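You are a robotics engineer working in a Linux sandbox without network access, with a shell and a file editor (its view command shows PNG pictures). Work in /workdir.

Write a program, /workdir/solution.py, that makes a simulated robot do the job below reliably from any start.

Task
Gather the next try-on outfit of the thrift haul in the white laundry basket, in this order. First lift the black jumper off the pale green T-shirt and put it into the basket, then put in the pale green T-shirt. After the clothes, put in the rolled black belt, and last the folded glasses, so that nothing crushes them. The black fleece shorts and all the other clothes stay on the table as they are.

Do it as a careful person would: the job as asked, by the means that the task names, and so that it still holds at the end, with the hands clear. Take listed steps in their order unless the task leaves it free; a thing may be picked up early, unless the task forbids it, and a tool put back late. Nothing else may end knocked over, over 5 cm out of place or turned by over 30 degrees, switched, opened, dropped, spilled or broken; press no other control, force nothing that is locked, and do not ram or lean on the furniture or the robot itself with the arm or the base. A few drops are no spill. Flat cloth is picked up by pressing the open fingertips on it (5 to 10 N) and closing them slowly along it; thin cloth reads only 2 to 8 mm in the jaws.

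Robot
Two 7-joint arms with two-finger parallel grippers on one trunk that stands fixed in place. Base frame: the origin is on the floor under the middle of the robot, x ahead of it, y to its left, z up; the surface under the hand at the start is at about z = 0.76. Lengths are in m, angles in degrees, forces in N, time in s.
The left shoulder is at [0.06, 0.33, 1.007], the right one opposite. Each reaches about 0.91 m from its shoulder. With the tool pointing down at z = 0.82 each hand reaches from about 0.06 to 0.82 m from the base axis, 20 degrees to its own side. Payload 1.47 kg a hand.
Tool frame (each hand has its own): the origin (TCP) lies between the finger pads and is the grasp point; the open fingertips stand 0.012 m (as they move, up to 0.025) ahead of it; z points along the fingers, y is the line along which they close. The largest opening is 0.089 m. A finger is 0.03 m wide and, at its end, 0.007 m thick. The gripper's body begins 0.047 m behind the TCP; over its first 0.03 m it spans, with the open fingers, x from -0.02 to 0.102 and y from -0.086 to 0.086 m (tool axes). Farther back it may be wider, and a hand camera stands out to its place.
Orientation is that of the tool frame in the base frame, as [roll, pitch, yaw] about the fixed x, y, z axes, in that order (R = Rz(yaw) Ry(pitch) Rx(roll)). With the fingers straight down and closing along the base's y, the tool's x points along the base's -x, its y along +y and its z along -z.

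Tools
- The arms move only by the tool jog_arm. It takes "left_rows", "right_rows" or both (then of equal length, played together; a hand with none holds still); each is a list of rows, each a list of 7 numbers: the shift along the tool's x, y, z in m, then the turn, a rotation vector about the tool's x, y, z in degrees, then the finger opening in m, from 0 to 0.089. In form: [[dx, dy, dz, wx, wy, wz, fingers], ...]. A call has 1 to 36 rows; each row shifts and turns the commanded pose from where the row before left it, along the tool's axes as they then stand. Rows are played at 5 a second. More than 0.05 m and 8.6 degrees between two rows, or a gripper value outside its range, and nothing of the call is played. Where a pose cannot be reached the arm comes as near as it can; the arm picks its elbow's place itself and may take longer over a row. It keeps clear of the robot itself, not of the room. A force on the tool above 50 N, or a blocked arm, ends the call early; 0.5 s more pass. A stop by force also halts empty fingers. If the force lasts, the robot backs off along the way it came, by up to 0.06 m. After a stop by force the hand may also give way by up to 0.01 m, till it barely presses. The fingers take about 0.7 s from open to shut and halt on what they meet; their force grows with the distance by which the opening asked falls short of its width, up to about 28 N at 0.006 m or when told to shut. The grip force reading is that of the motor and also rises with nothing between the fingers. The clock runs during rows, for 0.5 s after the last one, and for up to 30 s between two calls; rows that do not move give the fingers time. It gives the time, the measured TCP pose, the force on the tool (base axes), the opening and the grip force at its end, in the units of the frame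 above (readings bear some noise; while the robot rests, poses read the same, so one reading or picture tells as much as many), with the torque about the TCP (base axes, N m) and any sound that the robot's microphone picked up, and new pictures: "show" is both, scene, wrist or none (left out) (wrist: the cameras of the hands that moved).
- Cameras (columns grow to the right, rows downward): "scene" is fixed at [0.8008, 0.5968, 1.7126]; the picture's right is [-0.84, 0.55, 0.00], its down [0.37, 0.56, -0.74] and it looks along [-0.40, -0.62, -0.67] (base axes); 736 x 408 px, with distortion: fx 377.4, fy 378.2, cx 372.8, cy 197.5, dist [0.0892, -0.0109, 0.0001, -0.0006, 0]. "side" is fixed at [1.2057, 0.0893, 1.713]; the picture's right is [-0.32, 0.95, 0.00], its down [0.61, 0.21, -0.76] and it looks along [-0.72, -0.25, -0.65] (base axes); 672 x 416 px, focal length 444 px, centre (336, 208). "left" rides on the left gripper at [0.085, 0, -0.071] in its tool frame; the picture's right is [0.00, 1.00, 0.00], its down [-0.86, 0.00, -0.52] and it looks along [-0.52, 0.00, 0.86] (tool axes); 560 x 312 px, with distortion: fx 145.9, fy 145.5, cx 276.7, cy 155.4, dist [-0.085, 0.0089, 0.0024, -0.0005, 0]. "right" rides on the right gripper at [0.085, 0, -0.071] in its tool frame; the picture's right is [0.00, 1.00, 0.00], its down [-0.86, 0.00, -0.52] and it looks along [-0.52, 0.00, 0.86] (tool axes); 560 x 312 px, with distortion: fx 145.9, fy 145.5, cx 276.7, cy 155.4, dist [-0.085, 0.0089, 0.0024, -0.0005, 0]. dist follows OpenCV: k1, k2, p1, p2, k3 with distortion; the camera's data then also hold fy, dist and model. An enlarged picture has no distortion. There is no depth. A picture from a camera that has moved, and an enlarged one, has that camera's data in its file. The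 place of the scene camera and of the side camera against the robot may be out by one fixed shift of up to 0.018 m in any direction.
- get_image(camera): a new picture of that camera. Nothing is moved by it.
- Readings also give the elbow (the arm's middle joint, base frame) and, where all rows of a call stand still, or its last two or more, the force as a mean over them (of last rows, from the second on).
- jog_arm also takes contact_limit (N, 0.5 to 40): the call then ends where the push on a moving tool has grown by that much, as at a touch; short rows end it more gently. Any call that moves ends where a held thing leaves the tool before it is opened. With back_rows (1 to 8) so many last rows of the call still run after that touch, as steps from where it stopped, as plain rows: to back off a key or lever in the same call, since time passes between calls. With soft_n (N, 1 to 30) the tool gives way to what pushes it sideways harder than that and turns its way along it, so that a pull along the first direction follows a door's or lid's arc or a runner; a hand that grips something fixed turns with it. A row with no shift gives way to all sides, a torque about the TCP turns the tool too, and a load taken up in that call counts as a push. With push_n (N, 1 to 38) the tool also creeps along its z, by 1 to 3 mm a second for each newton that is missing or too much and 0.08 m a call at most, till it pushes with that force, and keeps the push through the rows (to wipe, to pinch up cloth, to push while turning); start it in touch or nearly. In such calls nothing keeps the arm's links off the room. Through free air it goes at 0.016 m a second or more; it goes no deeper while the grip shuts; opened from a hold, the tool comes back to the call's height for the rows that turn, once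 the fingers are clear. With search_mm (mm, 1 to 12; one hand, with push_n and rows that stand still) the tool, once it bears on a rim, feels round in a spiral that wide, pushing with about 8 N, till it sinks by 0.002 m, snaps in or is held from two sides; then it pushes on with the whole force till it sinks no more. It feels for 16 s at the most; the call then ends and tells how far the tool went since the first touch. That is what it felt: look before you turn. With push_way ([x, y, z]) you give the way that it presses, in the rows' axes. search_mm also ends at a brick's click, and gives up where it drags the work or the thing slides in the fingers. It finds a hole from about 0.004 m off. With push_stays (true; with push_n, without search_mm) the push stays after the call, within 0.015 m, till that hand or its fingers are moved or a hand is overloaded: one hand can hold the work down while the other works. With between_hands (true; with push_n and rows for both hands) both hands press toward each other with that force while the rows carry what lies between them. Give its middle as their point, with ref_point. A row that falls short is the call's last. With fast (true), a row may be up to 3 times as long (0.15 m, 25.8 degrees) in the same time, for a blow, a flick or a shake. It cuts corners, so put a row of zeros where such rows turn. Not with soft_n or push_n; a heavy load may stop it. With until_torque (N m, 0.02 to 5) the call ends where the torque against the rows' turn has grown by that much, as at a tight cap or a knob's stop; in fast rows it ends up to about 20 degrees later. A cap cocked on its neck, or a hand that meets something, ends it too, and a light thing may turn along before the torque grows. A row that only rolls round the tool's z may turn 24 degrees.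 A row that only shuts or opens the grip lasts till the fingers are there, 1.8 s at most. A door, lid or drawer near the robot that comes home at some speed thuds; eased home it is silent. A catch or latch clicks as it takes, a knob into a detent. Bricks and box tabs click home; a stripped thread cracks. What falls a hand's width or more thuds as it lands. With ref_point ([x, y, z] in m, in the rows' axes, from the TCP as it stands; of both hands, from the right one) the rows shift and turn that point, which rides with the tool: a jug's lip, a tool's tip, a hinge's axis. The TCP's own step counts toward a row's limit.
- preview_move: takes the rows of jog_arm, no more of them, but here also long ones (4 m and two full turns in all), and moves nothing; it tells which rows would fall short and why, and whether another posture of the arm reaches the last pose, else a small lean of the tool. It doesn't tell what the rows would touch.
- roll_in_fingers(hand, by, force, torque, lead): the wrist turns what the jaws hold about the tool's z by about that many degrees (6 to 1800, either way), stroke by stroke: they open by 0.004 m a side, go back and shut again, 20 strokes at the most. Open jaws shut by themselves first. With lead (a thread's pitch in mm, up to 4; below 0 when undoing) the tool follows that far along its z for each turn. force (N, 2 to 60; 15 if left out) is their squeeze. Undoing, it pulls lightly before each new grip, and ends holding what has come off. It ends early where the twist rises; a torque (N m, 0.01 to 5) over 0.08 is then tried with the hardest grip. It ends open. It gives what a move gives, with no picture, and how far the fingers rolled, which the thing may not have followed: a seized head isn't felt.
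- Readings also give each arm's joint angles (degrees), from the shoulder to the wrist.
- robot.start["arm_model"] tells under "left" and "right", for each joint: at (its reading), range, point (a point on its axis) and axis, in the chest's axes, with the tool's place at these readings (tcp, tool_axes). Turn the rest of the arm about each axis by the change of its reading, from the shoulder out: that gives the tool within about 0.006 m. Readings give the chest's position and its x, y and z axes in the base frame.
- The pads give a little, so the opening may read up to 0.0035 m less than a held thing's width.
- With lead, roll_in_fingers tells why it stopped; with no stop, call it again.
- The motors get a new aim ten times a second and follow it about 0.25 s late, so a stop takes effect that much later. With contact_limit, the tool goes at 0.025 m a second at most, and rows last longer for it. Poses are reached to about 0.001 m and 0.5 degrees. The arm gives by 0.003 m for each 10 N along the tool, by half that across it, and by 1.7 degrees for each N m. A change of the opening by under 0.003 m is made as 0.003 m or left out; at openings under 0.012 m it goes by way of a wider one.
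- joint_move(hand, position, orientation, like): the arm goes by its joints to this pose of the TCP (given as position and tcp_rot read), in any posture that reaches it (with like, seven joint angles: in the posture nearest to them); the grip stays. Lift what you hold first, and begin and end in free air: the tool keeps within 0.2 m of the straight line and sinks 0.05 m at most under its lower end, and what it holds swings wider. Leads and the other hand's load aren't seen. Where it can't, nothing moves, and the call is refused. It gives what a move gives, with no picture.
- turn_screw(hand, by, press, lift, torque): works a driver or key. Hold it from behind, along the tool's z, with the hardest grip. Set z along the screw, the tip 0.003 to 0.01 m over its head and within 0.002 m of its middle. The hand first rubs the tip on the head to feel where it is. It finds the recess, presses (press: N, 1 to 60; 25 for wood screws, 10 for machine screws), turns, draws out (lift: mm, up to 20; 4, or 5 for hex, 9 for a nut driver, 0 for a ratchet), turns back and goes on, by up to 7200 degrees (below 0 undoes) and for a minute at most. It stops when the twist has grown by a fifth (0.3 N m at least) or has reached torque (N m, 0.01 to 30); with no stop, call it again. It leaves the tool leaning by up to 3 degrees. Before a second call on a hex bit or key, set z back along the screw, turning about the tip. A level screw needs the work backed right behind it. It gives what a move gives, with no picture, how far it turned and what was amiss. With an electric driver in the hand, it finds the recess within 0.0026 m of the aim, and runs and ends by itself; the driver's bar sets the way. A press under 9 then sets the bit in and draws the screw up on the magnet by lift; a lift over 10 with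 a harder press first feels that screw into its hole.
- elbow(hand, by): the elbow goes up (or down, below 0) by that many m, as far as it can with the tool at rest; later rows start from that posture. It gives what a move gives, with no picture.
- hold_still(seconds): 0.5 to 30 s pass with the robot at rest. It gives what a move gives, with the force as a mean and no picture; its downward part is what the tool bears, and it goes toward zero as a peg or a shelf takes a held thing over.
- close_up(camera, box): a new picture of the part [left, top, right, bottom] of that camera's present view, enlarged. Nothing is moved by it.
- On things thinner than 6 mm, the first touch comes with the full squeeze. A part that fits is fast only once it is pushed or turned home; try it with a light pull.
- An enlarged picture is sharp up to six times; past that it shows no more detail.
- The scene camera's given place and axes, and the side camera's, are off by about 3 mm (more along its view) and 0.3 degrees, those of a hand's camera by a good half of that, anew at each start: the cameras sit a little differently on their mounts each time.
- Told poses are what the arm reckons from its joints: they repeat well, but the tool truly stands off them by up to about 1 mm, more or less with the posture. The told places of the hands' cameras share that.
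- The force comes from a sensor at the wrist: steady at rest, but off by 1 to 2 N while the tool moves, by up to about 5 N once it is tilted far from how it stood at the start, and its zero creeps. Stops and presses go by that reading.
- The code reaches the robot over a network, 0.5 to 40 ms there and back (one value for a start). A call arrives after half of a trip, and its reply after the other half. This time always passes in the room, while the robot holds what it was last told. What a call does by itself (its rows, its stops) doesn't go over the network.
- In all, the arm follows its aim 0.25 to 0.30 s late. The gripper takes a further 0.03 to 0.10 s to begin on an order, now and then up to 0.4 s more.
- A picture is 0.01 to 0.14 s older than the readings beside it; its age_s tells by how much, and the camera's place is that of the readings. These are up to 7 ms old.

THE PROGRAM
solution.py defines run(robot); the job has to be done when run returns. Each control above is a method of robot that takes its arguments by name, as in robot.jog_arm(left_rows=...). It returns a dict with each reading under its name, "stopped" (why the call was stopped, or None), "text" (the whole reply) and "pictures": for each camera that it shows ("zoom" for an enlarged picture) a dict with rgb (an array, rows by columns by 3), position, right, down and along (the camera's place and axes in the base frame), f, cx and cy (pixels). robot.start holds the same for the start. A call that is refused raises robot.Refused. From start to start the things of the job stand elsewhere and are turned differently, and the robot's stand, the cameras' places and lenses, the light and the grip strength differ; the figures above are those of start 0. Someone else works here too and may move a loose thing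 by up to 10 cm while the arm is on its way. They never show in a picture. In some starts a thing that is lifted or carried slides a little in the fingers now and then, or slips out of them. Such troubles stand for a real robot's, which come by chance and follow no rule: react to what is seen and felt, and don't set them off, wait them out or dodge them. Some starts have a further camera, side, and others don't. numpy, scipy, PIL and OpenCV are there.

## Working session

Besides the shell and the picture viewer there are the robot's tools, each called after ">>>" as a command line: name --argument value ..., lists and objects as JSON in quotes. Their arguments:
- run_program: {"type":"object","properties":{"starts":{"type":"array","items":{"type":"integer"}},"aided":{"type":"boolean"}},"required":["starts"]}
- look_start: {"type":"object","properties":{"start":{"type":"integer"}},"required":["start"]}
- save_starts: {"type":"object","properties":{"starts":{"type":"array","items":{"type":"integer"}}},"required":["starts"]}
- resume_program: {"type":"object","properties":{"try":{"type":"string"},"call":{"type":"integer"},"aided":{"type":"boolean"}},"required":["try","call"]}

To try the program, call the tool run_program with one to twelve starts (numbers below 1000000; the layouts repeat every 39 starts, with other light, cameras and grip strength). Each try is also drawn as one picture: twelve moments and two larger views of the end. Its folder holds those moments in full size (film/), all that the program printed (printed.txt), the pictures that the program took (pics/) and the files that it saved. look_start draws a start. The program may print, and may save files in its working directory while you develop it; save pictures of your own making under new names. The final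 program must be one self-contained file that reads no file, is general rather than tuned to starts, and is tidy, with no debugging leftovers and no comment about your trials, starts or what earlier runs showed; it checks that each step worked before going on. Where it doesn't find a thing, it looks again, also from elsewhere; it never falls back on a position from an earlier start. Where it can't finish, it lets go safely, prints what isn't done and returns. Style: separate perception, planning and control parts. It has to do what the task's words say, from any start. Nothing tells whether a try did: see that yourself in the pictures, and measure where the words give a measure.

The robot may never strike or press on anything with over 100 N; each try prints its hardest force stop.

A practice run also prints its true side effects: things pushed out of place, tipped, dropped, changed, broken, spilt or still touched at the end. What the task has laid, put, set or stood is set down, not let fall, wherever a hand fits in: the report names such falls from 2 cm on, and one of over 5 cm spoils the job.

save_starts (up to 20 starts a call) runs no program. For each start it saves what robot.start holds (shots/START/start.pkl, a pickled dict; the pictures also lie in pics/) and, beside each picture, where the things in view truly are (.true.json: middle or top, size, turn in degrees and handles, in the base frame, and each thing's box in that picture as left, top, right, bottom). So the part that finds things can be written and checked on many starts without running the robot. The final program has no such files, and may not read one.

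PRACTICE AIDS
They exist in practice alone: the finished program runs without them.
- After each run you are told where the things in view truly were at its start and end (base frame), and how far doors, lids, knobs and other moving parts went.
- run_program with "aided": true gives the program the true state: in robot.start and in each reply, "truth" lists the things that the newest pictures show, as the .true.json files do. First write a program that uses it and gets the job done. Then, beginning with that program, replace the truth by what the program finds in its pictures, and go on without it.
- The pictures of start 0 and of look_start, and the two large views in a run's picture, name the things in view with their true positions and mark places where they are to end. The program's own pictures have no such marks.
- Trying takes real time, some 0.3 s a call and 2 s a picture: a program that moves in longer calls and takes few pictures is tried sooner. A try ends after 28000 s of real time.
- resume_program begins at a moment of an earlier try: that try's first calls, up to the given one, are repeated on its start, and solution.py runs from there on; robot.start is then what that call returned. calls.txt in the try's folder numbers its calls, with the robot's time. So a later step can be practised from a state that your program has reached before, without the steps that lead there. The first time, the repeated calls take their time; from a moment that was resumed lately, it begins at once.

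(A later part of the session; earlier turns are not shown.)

```bash
cd /workdir; cut -c1-190 runs/011_start32/log.txt
```

```text
0 find_basket [B([0.376, -0.404] 84.2) 0.776] 
0 jumper [P([0.592, 0.1, 0.8] -100) P([0.592, 0.116, 0.8] -100) P([0.608, 0.1, 0.8] -100) ..45] 
0 garment Plan(right basket ([0.576, 0.1, 0.8] l0 r49)->([0.376, -0.404, 0.857] l0 r0) c0.3) 
4 covers True 
6 feel True r [0.576, 0.1, 0.81] w0.0888 F1.7 t15
7 pinch_cloth  r [0.577, 0.102, 0.814] w0.0248 F9.5 t20
8 pinch_up  r [0.576, 0.1, 0.924] w0.0224 F-2.4 t22
14 t_shirt_gone False 
14 find_basket [B([0.372, -0.375] 84.5) 0.640] 
21 find_basket [B([0.373, -0.397] 84.6) 0.551] 
24 feel True r [0.372, -0.375, 0.866] w0.0140 F2.8 t46
25 set_jaws  r [0.372, -0.375, 0.866] w0.0888 F0.3 t48
26 lay_in_basket  r [0.372, -0.375, 1.14] w0.0888 F-0.2 t50
32 find_basket [B([0.376, -0.398] 84.5) 0.651] 
32 cloth_in_basket [0.022 []] 
32 gather_garment True black jumper
36 t_shirt [P([0.576, 0.132, 0.775] 152) P([0.56, 0.132, 0.775] 152) P([0.576, 0.148, 0.775] 152) ..70] 
36 garment Plan(left basket ([0.576, 0.132, 0.775] l0 r83)->([0.381, -0.353, 0.857] l11 r0) c0.2) 
38 covers True 
40 feel True l [0.576, 0.132, 0.784] w0.0888 F2.3 t68
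41 pinch_cloth  l [0.577, 0.131, 0.794] w0.0060 F7.9 t78
42 pinch_up  l [0.576, 0.132, 0.91] w0.0052 F-0.4 t80
48 find_basket [B([0.384, -0.398] 84.6) 0.786] 
56 find_basket [B([0.38, -0.4] 84.8) 0.779] 
59 feel True l [0.381, -0.353, 0.898] w0.0052 F3.8 t108
60 set_jaws  l [0.38, -0.353, 0.896] w0.0884 F0.9 t109
61 lay_in_basket  l [0.382, -0.353, 1.14] w0.0888 F1.1 t111
67 find_basket [B([0.381, -0.4] 84.6) 0.807] 
67 cloth_in_basket [0.019 []] 
67 gather_garment True pale green T-shirt
74 find_basket [B([0.378, -0.396] 84.7) 0.804] 
74 find_belts [S([0.245, 0.028] 267 s0.67)] T([0.239, 0.007, 0.779] -93.0 tilt 1)
74 free_places arr120 
74 small_thing Plan(left basket ([0.245, 0.032, 0.782] l0 r-35)->([0.324, -0.331, 0.802] l0 r45) c1.7) 
78 find_belts [S([0.242, 0.022] 267 s0.74)] T([0.239, 0.007, 0.779] -93.0 tilt 1)
80 find_belts [S([0.241, 0.02] 267 s0.73)] T([0.239, 0.007, 0.779] -93.0 tilt 1)
80 home_in True l [0.244, 0.056, 0.835] w0.0888 F-0.3 t125
82 feel True l [0.243, 0.052, 0.808] w0.0888 F-0.1 t128
82 !! pick_up Trouble a finger came down on the thing
83 set_jaws  l [0.243, 0.052, 0.808] w0.0888 F-0.1 t129
84 let_go  l [0.244, 0.052, 1.14] w0.0888 F0.1 t132
91 find_basket [B([0.38, -0.397] 85.7) 0.809] 
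91 find_belts [S([0.245, 0.024] 267 s0.64)] T([0.24, 0.006, 0.779] -93.0 tilt 1)
91 free_places arr120 
91 small_thing Plan(left basket ([0.245, 0.028, 0.782] l0 r-35)->([0.326, -0.318, 0.802] l0 r45) c1.9) 
95 find_belts [S([0.243, 0.021] 267 s0.74)] T([0.24, 0.006, 0.779] -93.0 tilt 1)
97 find_belts [S([0.242, 0.02] 267 s0.72)] T([0.24, 0.006, 0.779] -93.0 tilt 1)
97 home_in True l [0.244, 0.054, 0.836] w0.0888 F0.1 t140
99 feel True l [0.244, 0.053, 0.808] w0.0888 F0.3 t143
99 !! pick_up Trouble a finger came down on the thing
100 set_jaws  l [0.244, 0.053, 0.808] w0.0888 F0.1 t144
101 let_go  l [0.244, 0.054, 1.14] w0.0888 F0.0 t146
108 find_basket [B([0.379, -0.397] 85.6) 0.808] 
108 find_belts [S([0.245, 0.024] 267 s0.65)] T([0.24, 0.006, 0.779] -93.0 tilt 1)
108 free_places arr120 
108 small_thing Plan(left basket ([0.246, 0.028, 0.782] l0 r-35)->([0.325, -0.318, 0.802] l0 r45) c1.9) 
112 find_belts [S([0.243, 0.021] 267 s0.75)] T([0.24, 0.006, 0.779] -93.0 tilt 1)
114 find_belts [S([0.242, 0.019] 267 s0.72)] T([0.24, 0.006, 0.779] -93.0 tilt 1)
114 home_in True l [0.244, 0.054, 0.835] w0.0888 F-0.2 t154
116 feel True l [0.244, 0.052, 0.808] w0.0888 F0.1 t157
116 !! pick_up Trouble a finger came down on the thing
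117 set_jaws  l [0.244, 0.052, 0.808] w0.0888 F0.3 t158
118 let_go  l [0.245, 0.052, 1.139] w0.0888 F-0.3 t160
125 find_basket [B([0.38, -0.397] 85.6) 0.807] 
125 find_belts [S([0.246, 0.024] 267 s0.64)] T([0.24, 0.006, 0.779] -93.0 tilt 1)
125 free_places arr121 
125 small_thing Plan(left basket ([0.246, 0.028, 0.782] l0 r-35)->([0.326, -0.318, 0.802] l0 r45) c1.9) 
129 find_belts [S([0.243, 0.021] 267 s0.73)] T([0.24, 0.006, 0.779] -93.0 tilt 1)
131 find_belts [S([0.243, 0.019] 267 s0.73)] T([0.24, 0.006, 0.779] -93.0 tilt 1)
131 home_in True l [0.245, 0.054, 0.835] w0.0888 F-0.2 t168
133 feel True l [0.244, 0.052, 0.806] w0.0888 F-0.3 t172
133 !! pick_up Trouble a finger came down on the thing
134 set_jaws  l [0.244, 0.052, 0.806] w0.0888 F-0.2 t172
135 let_go  l [0.242, 0.052, 1.14] w0.0888 F0.2 t175
142 find_basket [B([0.379, -0.398] 85.7) 0.806] 
142 find_belts [S([0.246, 0.023] 267 s0.64)] T([0.241, 0.005, 0.779] -93.0 tilt 1)
142 free_places arr120 
142 small_thing Plan(left basket ([0.246, 0.027, 0.782] l0 r-34)->([0.325, -0.318, 0.802] l0 r45) c1.9) 
146 find_belts [S([0.245, 0.02] 264 s0.75)] T([0.241, 0.005, 0.779] -93.0 tilt 1)
148 find_belts [S([0.244, 0.019] 267 s0.72)] T([0.241, 0.005, 0.779] -93.0 tilt 1)
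148 home_in True l [0.248, 0.053, 0.835] w0.0888 F0.2 t183
150 feel True l [0.248, 0.05, 0.808] w0.0888 F1.4 t186
150 !! pick_up Trouble a finger came down on the thing
151 set_jaws  l [0.248, 0.052, 0.808] w0.0888 F0.6 t187
152 let_go  l [0.247, 0.049, 1.14] w0.0888 F0.3 t189
159 find_basket [B([0.38, -0.397] 85.6) 0.808] 
159 find_belts [S([0.248, 0.023] 267 s0.66)] T([0.242, 0.005, 0.779] -93.0 tilt 1)
159 free_places arr121 
159 small_thing Plan(left basket ([0.248, 0.027, 0.782] l0 r-35)->([0.326, -0.318, 0.802] l0 r45) c1.9) 
163 find_belts [S([0.245, 0.02] 264 s0.74)] T([0.242, 0.005, 0.779] -93.0 tilt 1)
165 find_belts [S([0.244, 0.019] 267 s0.72)] T([0.242, 0.005, 0.779] -93.0 tilt 1)
165 home_in True l [0.248, 0.051, 0.835] w0.0888 F0.3 t198
167 feel True l [0.248, 0.052, 0.808] w0.0888 F-0.2 t201
167 !! pick_up Trouble a finger came down on the thing
168 set_jaws  l [0.248, 0.052, 0.808] w0.0888 F-0.1 t202
169 let_go  l [0.248, 0.053, 1.14] w0.0888 F-0.6 t204
176 find_basket [B([0.379, -0.397] 85.6) 0.806] 
176 find_belts [S([0.248, 0.022] 264 s0.64)] T([0.242, 0.005, 0.779] -94.0 tilt 1)
176 free_places arr120 
176 small_thing Plan(left basket ([0.249, 0.026, 0.782] l0 r-38)->([0.325, -0.318, 0.802] l0 r45) c1.9) 
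180 find_belts [S([0.245, 0.02] 264 s0.72)] T([0.242, 0.005, 0.779] -94.0 tilt 1)
182 find_belts [S([0.245, 0.018] 264 s0.72)] T([0.242, 0.005, 0.779] -94.0 tilt 1)
182 home_in True l [0.249, 0.052, 0.835] w0.0888 F0.0 t213
184 feel True l [0.248, 0.051, 0.808] w0.0888 F1.0 t216
184 !! pick_up Trouble a finger came down on the thing
185 set_jaws  l [0.248, 0.051, 0.808] w0.0888 F0.8 t217
186 let_go  l [0.248, 0.049, 1.139] w0.0888 F0.0 t219
193 find_basket [B([0.379, -0.397] 85.6) 0.810] 
193 find_belts [S([0.248, 0.022] 264 s0.65)] T([0.242, 0.005, 0.779] -94.0 tilt 1)
193 free_places arr120 
193 small_thing Plan(left basket ([0.248, 0.026, 0.782] l0 r-38)->([0.325, -0.318, 0.802] l0 r45) c1.9) 
197 find_belts [S([0.246, 0.019] 264 s0.74)] T([0.242, 0.005, 0.779] -94.0 tilt 1)
199 find_belts [S([0.245, 0.018] 267 s0.72)] T([0.242, 0.005, 0.779] -94.0 tilt 1)
199 home_in True l [0.249, 0.053, 0.836] w0.0888 F0.0 t227
201 feel True l [0.249, 0.05, 0.808] w0.0888 F0.8 t230
201 !! pick_up Trouble a finger came down on the thing
202 set_jaws  l [0.249, 0.051, 0.808] w0.0888 F-0.2 t231
203 let_go  l [0.248, 0.05, 1.14] w0.0888 F-0.2 t234
210 find_basket [B([0.379, -0.398] 85.7) 0.809] 
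210 find_belts [S([0.249, 0.022] 264 s0.66)] T([0.243, 0.004, 0.779] -94.0 tilt 1)
210 free_places arr118 
210 small_thing Plan(left basket ([0.249, 0.026, 0.782] l0 r-38)->([0.325, -0.318, 0.802] l0 r45) c1.9) 
214 find_belts [S([0.247, 0.019] 264 s0.74)] T([0.243, 0.004, 0.779] -94.0 tilt 1)
216 find_belts [S([0.246, 0.017] 264 s0.71)] T([0.243, 0.004, 0.779] -94.0 tilt 1)
216 home_in True l [0.25, 0.051, 0.835] w0.0888 F0.0 t242
218 feel True l [0.25, 0.05, 0.808] w0.0888 F0.5 t245
218 !! pick_up Trouble a finger came down on the thing
219 set_jaws  l [0.25, 0.05, 0.808] w0.0888 F0.3 t246
220 let_go  l [0.251, 0.05, 1.14] w0.0888 F-0.3 t248
220 gather_item False rolled belt
```

View /workdir/runs/011_start32/film.png

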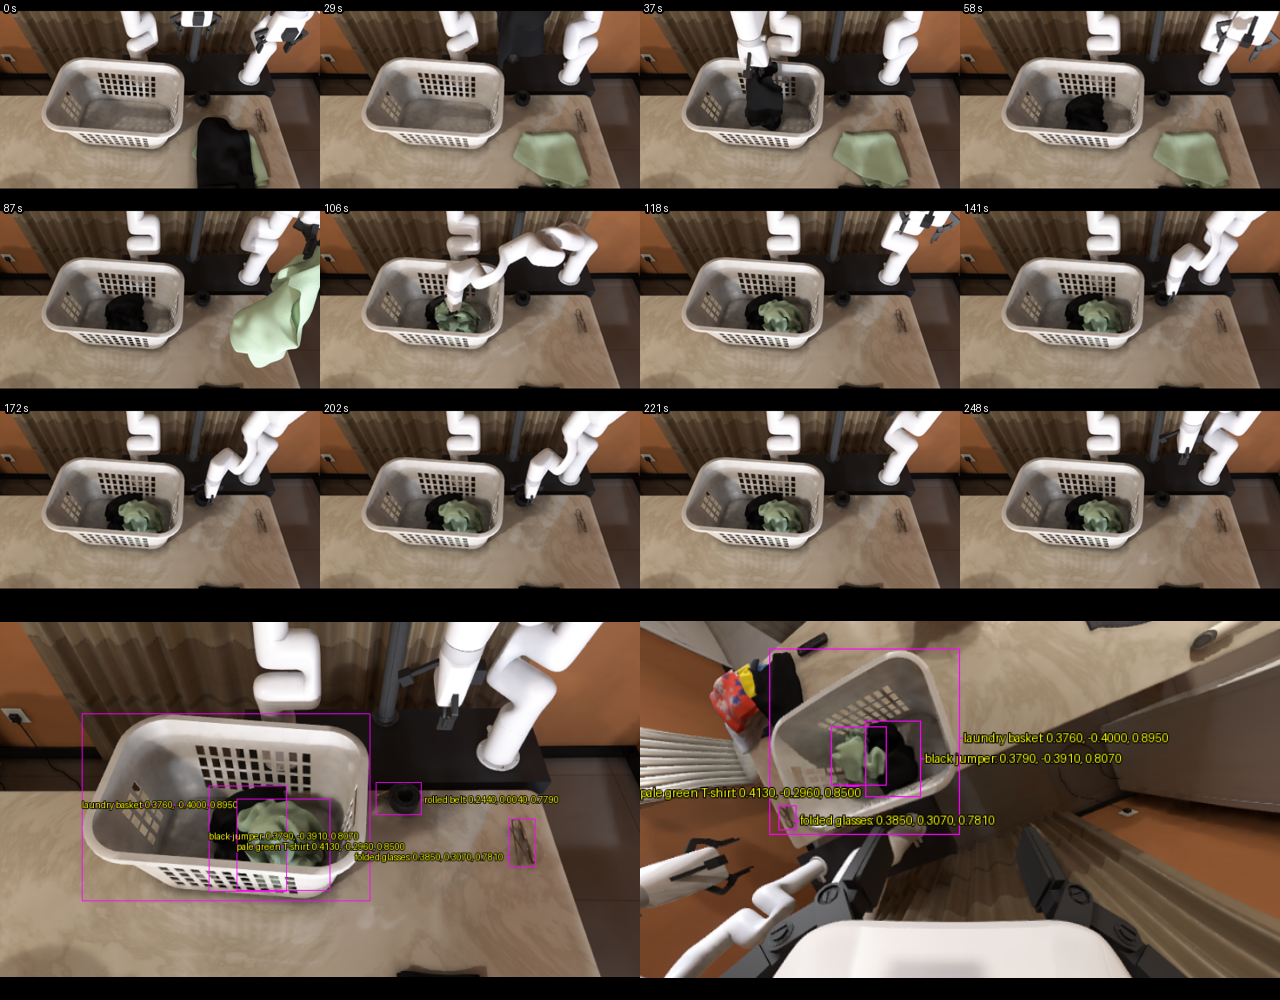

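```bash
cd /workdir; for s in 0 13 16 2; do echo == $s; grep -v -E "find_basket|free_places|covers" runs/011_start$s/log.txt | cut -c1-150 | sed -n '3,200p' | grep -v -E "^[0-9]+ (pinch_up|lay_in|gather_|t_shirt_gone False)"; done
```

```text
== 0
6 feel True l [0.64, 0.164, 0.81] w0.0888 F1.9 t13
7 pinch_cloth  l [0.642, 0.159, 0.815] w0.0248 F10.0 t18
25 feel True l [0.426, -0.322, 0.873] w0.0164 F2.7 t45
26 set_jaws  l [0.426, -0.322, 0.872] w0.0888 F0.3 t46
33 cloth_in_basket [0.029 []] 
36 t_shirt [P([0.624, 0.196, 0.775] 154) P([0.624, 0.18, 0.775] 154) P([0.64, 0.196, 0.775] 154) ..70] 
36 garment Plan(left basket ([0.624, 0.196, 0.775] l0 r77)->([0.43, -0.324, 0.857] l10 r0) c0.2) 
41 feel True l [0.624, 0.196, 0.784] w0.0888 F2.5 t65
42 pinch_cloth  l [0.626, 0.195, 0.794] w0.0040 F8.3 t71
60 feel True l [0.431, -0.324, 0.882] w0.0040 F3.0 t99
61 set_jaws  l [0.43, -0.324, 0.881] w0.0888 F0.6 t101
68 cloth_in_basket [0.022 []] 
75 find_belts [S([0.334, 0.081] 87 s0.66)] T([0.33, 0.101, 0.779] 90.0 tilt 1)
75 small_thing Plan(left basket ([0.334, 0.077, 0.782] l0 r-50)->([0.378, -0.302, 0.802] l0 r-50) c2.2) 
79 find_belts [S([0.331, 0.08] 90 s0.75)] T([0.33, 0.101, 0.779] 90.0 tilt 1)
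81 find_belts [S([0.331, 0.078] 93 s0.61)] T([0.33, 0.101, 0.779] 90.0 tilt 1)
81 home_in True l [0.331, 0.047, 0.835] w0.0888 F0.5 t118
83 feel False l [0.331, 0.046, 0.782] w0.0888 F0.5 t122
84 set_jaws  l [0.331, 0.046, 0.782] w0.0748 F0.5 t123
85 set_jaws  l [0.331, 0.045, 0.782] w0.0888 F0.4 t124
87 set_jaws  l [0.331, 0.075, 0.782] w0.0857 F0.4 t127
87 grip  l [0.331, 0.075, 0.782] w0.0857 F0.4 t127
88 pick_up  l [0.331, 0.074, 0.832] w0.0857 F-1.8 t129
99 feel True l [0.378, -0.302, 0.858] w0.0857 F2.6 t146
104 set_jaws  l [0.378, -0.302, 0.857] w0.0888 F0.9 t148
107 set_down Plan(left basket ([0.331, 0.074, 0.782] l0 r-47)->([0.378, -0.302, 0.802] l0 r-50) c2.2) T([0.368, -0.282, 0.849] 70.0 tilt 22)
114 find_glasses [S([0.374, 0.363] 165 s0.76)] T([0.373, 0.366, 0.781] 166.0 tilt 0)
114 small_thing Plan(left relay ([0.374, 0.363, 0.789] l0 r-21)->([0.38, 0.14, 0.789] l0 r86) c4.0) 
118 find_glasses [S([0.372, 0.367] 166 s1.14)] T([0.373, 0.366, 0.781] 166.0 tilt 0)
120 find_glasses [S([0.369, 0.368] 165 s1.10)] T([0.373, 0.366, 0.781] 166.0 tilt 0)
120 home_in True l [0.372, 0.367, 0.835] w0.0888 F0.2 t164
122 feel False l [0.37, 0.369, 0.788] w0.0888 F0.1 t167
123 set_jaws  l [0.37, 0.369, 0.79] w0.0443 F5.0 t169
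123 grip  l [0.37, 0.369, 0.79] w0.0443 F5.0 t169
124 pick_up  l [0.369, 0.369, 0.839] w0.0399 F0.1 t170
129 feel True l [0.38, 0.139, 0.794] w0.0399 F0.5 t181
130 set_jaws  l [0.38, 0.139, 0.794] w0.0699 F0.2 t183
132 set_down Plan(left relay ([0.369, 0.368, 0.789] l0 r-21)->([0.38, 0.14, 0.789] l0 r86) c4.0) T([0.387, 0.141, 0.781] -124.0 tilt 0)
139 find_glasses [S([0.385, 0.142] 50 s0.96)] T([0.387, 0.141, 0.781] -124.0 tilt 0)
139 small_thing Plan(right basket ([0.385, 0.142, 0.789] l0 r6)->([0.474, -0.433, 0.802] l0 r6) c0.0) 
145 find_glasses [S([0.383, 0.139] 53 s0.87)] T([0.387, 0.141, 0.781] -124.0 tilt 0)
147 find_glasses [S([0.386, 0.137] 58 s0.85)] T([0.387, 0.141, 0.781] -124.0 tilt 0)
147 home_in True r [0.383, 0.138, 0.835] w0.0888 F0.2 t200
149 feel False r [0.386, 0.137, 0.79] w0.0888 F0.1 t203
150 set_jaws  r [0.386, 0.137, 0.791] w0.0456 F2.5 t204
150 grip  r [0.386, 0.137, 0.791] w0.0456 F2.5 t204
151 pick_up  r [0.386, 0.137, 0.839] w0.0428 F-0.6 t206
161 feel True r [0.474, -0.433, 0.848] w0.0428 F1.8 t223
166 set_jaws  r [0.474, -0.433, 0.847] w0.0725 F0.4 t226
168 set_down Plan(right basket ([0.386, 0.137, 0.789] l0 r2)->([0.474, -0.433, 0.802] l0 r6) c0.0) T([0.542, -0.46, 0.812] 159.0 tilt 25)
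== 13
5 feel True l [0.592, 0.26, 0.809] w0.0887 F1.6 t13
6 pinch_cloth  l [0.593, 0.256, 0.814] w0.0260 F10.4 t18
24 feel True l [0.369, -0.243, 0.879] w0.0167 F2.4 t46
25 set_jaws  l [0.368, -0.242, 0.878] w0.0887 F0.0 t48
32 cloth_in_basket [0.027 []] 
35 t_shirt [P([0.576, 0.292, 0.775] 154) P([0.56, 0.292, 0.775] 154) P([0.576, 0.276, 0.775] 154) ..70] 
35 garment Plan(left basket ([0.576, 0.292, 0.775] l0 r69)->([0.37, -0.243, 0.857] l0 r0) c0.0) 
39 feel True l [0.577, 0.292, 0.784] w0.0887 F2.3 t66
40 pinch_cloth  l [0.578, 0.291, 0.794] w0.0047 F8.7 t72
58 feel True l [0.37, -0.244, 0.891] w0.0043 F2.9 t100
59 set_jaws  l [0.37, -0.243, 0.889] w0.0887 F0.1 t101
66 cloth_in_basket [0.025 []] 
73 find_belts [S([0.247, 0.125] 96 s0.72)] T([0.243, 0.142, 0.779] 96.0 tilt 1)
73 small_thing Plan(left drag ([0.251, 0.128, 0.823] l0 r135)->([0.365, 0.208, 0.823] l0 r135) c7.7) 
77 find_belts [S([0.246, 0.126] 93 s0.76)] T([0.243, 0.142, 0.779] 96.0 tilt 1)
79 find_belts [S([0.246, 0.128] 96 s0.70)] T([0.243, 0.142, 0.779] 96.0 tilt 1)
79 home_in True l [0.251, 0.129, 0.836] w0.0887 F0.4 t117
80 set_jaws  l [0.251, 0.129, 0.835] w0.0201 F0.2 t118
81 feel True l [0.251, 0.13, 0.822] w0.0201 F1.0 t120
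82 draw  l [0.366, 0.207, 0.822] w0.0205 F5.4 t125
84 set_jaws  l [0.365, 0.208, 0.87] w0.0887 F0.0 t128
85 let_go  l [0.365, 0.207, 1.14] w0.0887 F-0.2 t130
85 drag  l [0.365, 0.207, 1.14] w0.0887 F-0.2 t130
92 find_belts [S([0.358, 0.198] 114 s0.71)] T([0.35, 0.212, 0.779] 116.0 tilt 1)
92 small_thing Plan(left basket ([0.36, 0.194, 0.782] l0 r138)->([0.374, -0.302, 0.802] l0 r138) c0.5) 
96 find_belts [S([0.359, 0.197] 117 s0.79)] T([0.35, 0.212, 0.779] 116.0 tilt 1)
98 find_belts [S([0.358, 0.198] 117 s0.79)] T([0.35, 0.212, 0.779] 116.0 tilt 1)
98 home_in True l [0.373, 0.167, 0.836] w0.0887 F0.4 t142
100 feel True l [0.373, 0.17, 0.807] w0.0887 F-0.1 t145
100 !! pick_up Trouble a finger came down on the thing
101 set_jaws  l [0.373, 0.17, 0.807] w0.0887 F-0.1 t146
102 let_go  l [0.374, 0.172, 1.14] w0.0887 F-0.2 t148
109 find_belts [S([0.358, 0.197] 117 s0.71)] T([0.35, 0.213, 0.779] 116.0 tilt 1)
109 small_thing Plan(left basket ([0.36, 0.194, 0.782] l0 r141)->([0.374, -0.302, 0.802] l0 r141) c0.5) 
113 find_belts [S([0.359, 0.197] 117 s0.79)] T([0.35, 0.213, 0.779] 116.0 tilt 1)
115 find_belts [S([0.358, 0.199] 117 s0.78)] T([0.35, 0.213, 0.779] 116.0 tilt 1)
115 home_in True l [0.374, 0.167, 0.835] w0.0887 F0.1 t160
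117 feel True l [0.373, 0.17, 0.807] w0.0887 F0.0 t163
117 !! pick_up Trouble a finger came down on the thing
118 set_jaws  l [0.373, 0.17, 0.807] w0.0887 F0.0 t164
119 let_go  l [0.372, 0.169, 1.14] w0.0887 F0.2 t166
126 find_belts [S([0.358, 0.198] 117 s0.71)] T([0.351, 0.213, 0.779] 116.0 tilt 1)
126 small_thing Plan(left basket ([0.36, 0.195, 0.782] l0 r141)->([0.374, -0.301, 0.802] l0 r141) c0.5) 
130 find_belts [S([0.359, 0.197] 117 s0.79)] T([0.351, 0.213, 0.779] 116.0 tilt 1)
132 find_belts [S([0.358, 0.199] 117 s0.78)] T([0.351, 0.213, 0.779] 116.0 tilt 1)
132 home_in True l [0.375, 0.168, 0.836] w0.0887 F0.0 t178
134 feel False l [0.373, 0.17, 0.781] w0.0887 F0.1 t182
135 set_jaws  l [0.373, 0.169, 0.781] w0.0747 F0.1 t184
136 set_jaws  l [0.373, 0.17, 0.781] w0.0887 F0.1 t185
138 set_jaws  l [0.36, 0.196, 0.783] w0.0859 F0.0 t188
138 grip  l [0.36, 0.196, 0.783] w0.0859 F0.0 t188
139 pick_up  l [0.36, 0.196, 0.833] w0.0859 F-1.7 t189
150 feel True l [0.374, -0.302, 0.877] w0.0856 F2.1 t206
155 set_jaws  l [0.374, -0.302, 0.876] w0.0887 F0.3 t208
158 set_down Plan(left basket ([0.36, 0.196, 0.782] l0 r141)->([0.374, -0.301, 0.802] l0 r141) c0.5) T([0.305, -0.44, 0.82] -155.0 tilt 131)
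165 find_glasses [S([0.339, 0.446] 166 s1.48)] T([0.343, 0.454, 0.781] -12.0 tilt 0)
165 small_thing Plan(left basket ([0.339, 0.446, 0.789] l0 r-37)->([0.333, -0.154, 0.802] l0 r0) c0.2) 
169 find_glasses [S([0.341, 0.452] 166 s1.13)] T([0.343, 0.454, 0.781] -12.0 tilt 0)
171 find_glasses [S([0.338, 0.451] 162 s1.04)] T([0.343, 0.454, 0.781] -12.0 tilt 0)
171 home_in True l [0.34, 0.451, 0.835] w0.0887 F-0.1 t222
173 feel False l [0.338, 0.451, 0.789] w0.0887 F-0.1 t226
174 set_jaws  l [0.339, 0.451, 0.79] w0.0456 F3.1 t227
174 grip  l [0.339, 0.451, 0.79] w0.0456 F3.1 t227
175 pick_up  l [0.338, 0.451, 0.839] w0.0400 F-0.4 t229
185 feel True l [0.334, -0.154, 0.879] w0.0400 F2.3 t247
190 set_jaws  l [0.333, -0.154, 0.878] w0.0701 F0.1 t249
192 set_down Plan(left basket ([0.338, 0.451, 0.789] l0 r-38)->([0.333, -0.154, 0.802] l0 r0) c0.2) T([0.322, -0.074, 0.822] -79.0 tilt 37)
== 16
6 feel True l [0.592, 0.164, 0.81] w0.0893 F2.8 t13
7 pinch_cloth  l [0.594, 0.16, 0.814] w0.0284 F9.3 t19
25 feel True l [0.37, -0.355, 0.889] w0.0176 F2.6 t47
26 set_jaws  l [0.369, -0.355, 0.888] w0.0889 F0.2 t48
33 cloth_in_basket [0.028 []] 
36 t_shirt [P([0.576, 0.196, 0.775] 154) P([0.56, 0.196, 0.775] 154) P([0.576, 0.18, 0.775] 154) ..70] 
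36 garment Plan(left basket ([0.576, 0.196, 0.775] l0 r79)->([0.372, -0.354, 0.857] l10 r0) c0.3) 
40 feel True l [0.577, 0.195, 0.785] w0.0889 F2.0 t63
41 pinch_cloth  l [0.578, 0.195, 0.795] w0.0068 F8.0 t73
59 feel True l [0.373, -0.355, 0.884] w0.0050 F2.9 t101
60 set_jaws  l [0.372, -0.354, 0.883] w0.0889 F0.4 t102
67 cloth_in_basket [0.027 []] 
74 find_belts [S([0.27, -0.02] 42 s0.71)] T([0.279, -0.009, 0.779] 46.0 tilt 1)
74 small_thing Plan(left relay ([0.267, -0.023, 0.782] l0 r-69)->([0.4, 0.1, 0.789] l0 r86) c6.3) 
78 find_belts [S([0.268, -0.022] 48 s0.80)] T([0.279, -0.009, 0.779] 46.0 tilt 1)
80 find_belts [S([0.267, -0.023] 48 s0.74)] T([0.279, -0.009, 0.779] 46.0 tilt 1)
80 home_in True l [0.25, -0.05, 0.835] w0.0889 F0.0 t117
82 feel False l [0.25, -0.05, 0.782] w0.0889 F0.0 t121
83 set_jaws  l [0.25, -0.051, 0.782] w0.0760 F0.6 t127
84 set_jaws  l [0.249, -0.05, 0.782] w0.0889 F0.2 t128
86 set_jaws  l [0.265, -0.027, 0.782] w0.0889 F0.6 t130
86 !! grip Trouble the left jaws shut to 0.089 m
86 !! pick_up Trouble the left jaws shut to 0.089 m
87 set_jaws  l [0.265, -0.027, 0.782] w0.0889 F0.0 t131
88 let_go  l [0.266, -0.026, 1.139] w0.0889 F-0.4 t134
95 find_belts [S([0.271, -0.017] 45 s0.66)] T([0.28, -0.006, 0.779] 48.0 tilt 1)
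95 small_thing Plan(left relay ([0.268, -0.02, 0.782] l0 r-76)->([0.4, 0.1, 0.789] l0 r86) c5.3) 
99 find_belts [S([0.27, -0.02] 48 s0.79)] T([0.28, -0.006, 0.779] 48.0 tilt 1)
101 find_belts [S([0.27, -0.021] 177 s0.74)] T([0.28, -0.006, 0.779] 48.0 tilt 1)
101 home_in True l [0.248, -0.044, 0.835] w0.0889 F-0.1 t143
103 feel False l [0.248, -0.046, 0.782] w0.0889 F0.0 t147
104 set_jaws  l [0.247, -0.045, 0.782] w0.0752 F0.1 t148
105 set_jaws  l [0.247, -0.045, 0.782] w0.0889 F-0.1 t149
107 set_jaws  l [0.268, -0.024, 0.782] w0.0864 F0.1 t152
107 grip  l [0.268, -0.024, 0.782] w0.0864 F0.1 t152
108 pick_up  l [0.267, -0.024, 0.832] w0.0864 F-1.7 t154
113 feel True l [0.4, 0.099, 0.782] w0.0864 F0.1 t166
114 set_jaws  l [0.4, 0.099, 0.782] w0.0889 F-0.1 t167
117 set_down Plan(left relay ([0.267, -0.024, 0.782] l0 r-72)->([0.4, 0.1, 0.789] l0 r86) c5.3) T([0.385, 0.079, 0.779] -126.0 tilt 1)
124 find_belts [S([0.394, 0.099] 231 s0.72)] T([0.385, 0.079, 0.779] -126.0 tilt 1)
124 small_thing Plan(right basket ([0.396, 0.102, 0.782] l0 r1)->([0.408, -0.407, 0.802] l0 r45) c0.1) 
129 find_belts [S([0.395, 0.096] 234 s0.75)] T([0.385, 0.079, 0.779] -126.0 tilt 1)
131 find_belts [S([0.398, 0.099] 234 s0.65)] T([0.385, 0.079, 0.779] -126.0 tilt 1)
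131 home_in True r [0.415, 0.123, 0.835] w0.0889 F0.5 t186
133 feel False r [0.417, 0.126, 0.782] w0.0889 F-0.1 t190
134 set_jaws  r [0.417, 0.126, 0.782] w0.0749 F0.1 t191
135 set_jaws  r [0.417, 0.126, 0.782] w0.0889 F0.4 t192
137 set_jaws  r [0.401, 0.102, 0.782] w0.0857 F0.1 t195
137 grip  r [0.401, 0.102, 0.782] w0.0857 F0.1 t195
138 pick_up  r [0.399, 0.102, 0.832] w0.0857 F-1.8 t196
148 feel True r [0.409, -0.408, 0.864] w0.0857 F2.2 t214
153 set_jaws  r [0.408, -0.407, 0.863] w0.0889 F0.2 t216
156 set_down Plan(right basket ([0.4, 0.102, 0.782] l0 r-2)->([0.408, -0.407, 0.802] l0 r45) c0.1) T([0.427, -0.497, 0.815] 136.0 tilt 39)
164 find_glasses [S([0.278, 0.269] 87 s0.88)] T([0.278, 0.266, 0.781] -92.0 tilt 0)
164 small_thing Plan(right basket ([0.278, 0.269, 0.789] l0 r-17)->([0.347, -0.279, 0.802] l0 r45) c0.2) 
170 find_glasses [S([0.277, 0.264] 90 s0.99)] T([0.278, 0.266, 0.781] -92.0 tilt 0)
172 find_glasses [S([0.277, 0.263] 90 s0.89)] T([0.278, 0.266, 0.781] -92.0 tilt 0)
172 home_in True r [0.277, 0.263, 0.834] w0.0889 F0.0 t236
174 feel False r [0.277, 0.263, 0.789] w0.0889 F0.4 t240
175 set_jaws  r [0.277, 0.263, 0.79] w0.0468 F2.7 t246
175 grip  r [0.277, 0.263, 0.79] w0.0468 F2.7 t246
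176 pick_up  r [0.278, 0.263, 0.839] w0.0432 F-0.5 t247
186 feel True r [0.346, -0.278, 0.871] w0.0400 F1.6 t266
191 set_jaws  r [0.346, -0.278, 0.87] w0.0698 F0.5 t268
193 set_down Plan(right basket ([0.277, 0.263, 0.789] l0 r-20)->([0.347, -0.279, 0.802] l0 r45) c0.2) T([0.331, -0.236, 0.85] 148.0 tilt 56)
== 2
6 feel True r [0.688, 0.132, 0.809] w0.0888 F2.7 t14
7 pinch_cloth  r [0.689, 0.134, 0.817] w0.0139 F9.1 t20
22 feel False r [0.648, -0.4, 0.858] w0.0115 F3.1 t47
23 set_jaws  r [0.648, -0.401, 0.856] w0.0888 F0.5 t48
30 cloth_in_basket [0.020 []] 
34 t_shirt [P([0.72, 0.18, 0.775] 152) P([0.704, 0.18, 0.775] 152) P([0.72, 0.196, 0.775] 152) ..70] 
34 garment Plan(right basket ([0.672, 0.148, 0.775] l15 r0)->([0.648, -0.39, 0.857] l0 r0) c2.2) 
40 feel True r [0.673, 0.148, 0.789] w0.0893 F2.5 t70
41 pinch_cloth  r [0.672, 0.15, 0.798] w0.0072 F7.7 t85
57 feel True r [0.648, -0.389, 0.861] w0.0048 F3.8 t111
58 set_jaws  r [0.648, -0.389, 0.86] w0.0888 F0.6 t112
65 cloth_in_basket [0.022 []] 
73 find_belts [S([0.452, 0.051] 201 s0.71)] T([0.437, 0.04, 0.779] -158.0 tilt 1)
73 small_thing Plan(right basket ([0.456, 0.053, 0.782] l0 r23)->([0.661, -0.468, 0.802] l0 r23) c0.0) 
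78 find_belts [S([0.453, 0.048] 195 s0.73)] T([0.437, 0.04, 0.779] -158.0 tilt 1)
80 find_belts [S([0.455, 0.048] 345 s0.52)] T([0.437, 0.04, 0.779] -158.0 tilt 1)
80 home_in True r [0.484, 0.056, 0.835] w0.0888 F0.1 t134
82 feel False r [0.487, 0.057, 0.782] w0.0888 F0.5 t138
83 set_jaws  r [0.488, 0.056, 0.782] w0.0749 F0.4 t139
84 set_jaws  r [0.487, 0.057, 0.782] w0.0888 F0.4 t140
86 set_jaws  r [0.459, 0.049, 0.783] w0.0883 F0.7 t143
86 grip  r [0.459, 0.049, 0.783] w0.0883 F0.7 t143
87 pick_up  r [0.459, 0.049, 0.833] w0.0871 F-1.9 t144
98 feel True r [0.661, -0.469, 0.866] w0.0857 F2.1 t161
103 set_jaws  r [0.661, -0.469, 0.865] w0.0888 F0.1 t163
106 set_down Plan(right basket ([0.459, 0.049, 0.782] l0 r29)->([0.661, -0.468, 0.802] l0 r23) c0.0) T([0.683, -0.447, 0.845] 132.0 tilt 39)
114 find_glasses [S([0.434, 0.342] 129 s0.86)] T([0.436, 0.339, 0.781] 129.0 tilt 0)
114 small_thing Plan(left relay ([0.434, 0.342, 0.789] l0 r-53)->([0.5, 0.08, 0.789] l0 r73) c4.1) 
118 find_glasses [S([0.436, 0.344] 129 s1.05)] T([0.436, 0.339, 0.781] 129.0 tilt 0)
120 find_glasses [S([0.434, 0.345] 129 s1.14)] T([0.436, 0.339, 0.781] 129.0 tilt 0)
120 home_in True l [0.436, 0.344, 0.835] w0.0888 F0.0 t180
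122 feel False l [0.434, 0.345, 0.789] w0.0888 F-0.3 t183
123 set_jaws  l [0.435, 0.345, 0.791] w0.0461 F3.1 t185
123 grip  l [0.435, 0.345, 0.791] w0.0461 F3.1 t185
124 pick_up  l [0.434, 0.345, 0.84] w0.0425 F0.1 t186
129 feel True l [0.501, 0.08, 0.8] w0.0401 F0.3 t197
130 set_jaws  l [0.501, 0.08, 0.8] w0.0701 F0.2 t199
132 set_down Plan(left relay ([0.434, 0.345, 0.789] l0 r-53)->([0.5, 0.08, 0.789] l0 r73) c4.1) T([0.509, 0.079, 0.781] -137.0 tilt 0)
140 find_glasses [S([0.508, 0.083] 44 s0.95)] T([0.509, 0.079, 0.781] -137.0 tilt 0)
140 small_thing Plan(right basket ([0.508, 0.083, 0.789] l0 r-1)->([0.65, -0.318, 0.802] l0 r-1) c0.0) 
146 find_glasses [S([0.506, 0.077] 44 s0.74)] T([0.509, 0.079, 0.781] -137.0 tilt 0)
148 find_glasses [S([0.505, 0.077] 42 s0.78)] T([0.509, 0.079, 0.781] -137.0 tilt 0)
148 home_in True r [0.506, 0.077, 0.833] w0.0888 F0.7 t217
150 feel False r [0.505, 0.077, 0.788] w0.0888 F0.5 t221
151 set_jaws  r [0.505, 0.077, 0.79] w0.0456 F3.0 t222
151 grip  r [0.505, 0.077, 0.79] w0.0456 F3.0 t222
152 pick_up  r [0.504, 0.077, 0.838] w0.0415 F0.2 t224
163 feel True r [0.649, -0.319, 0.849] w0.0401 F1.1 t241
168 set_jaws  r [0.649, -0.318, 0.849] w0.0696 F0.3 t244
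170 set_down Plan(right basket ([0.505, 0.077, 0.789] l0 r-1)->([0.65, -0.318, 0.802] l0 r-1) c0.0) T([0.664, -0.309, 0.84] -179.0 tilt 34)
```

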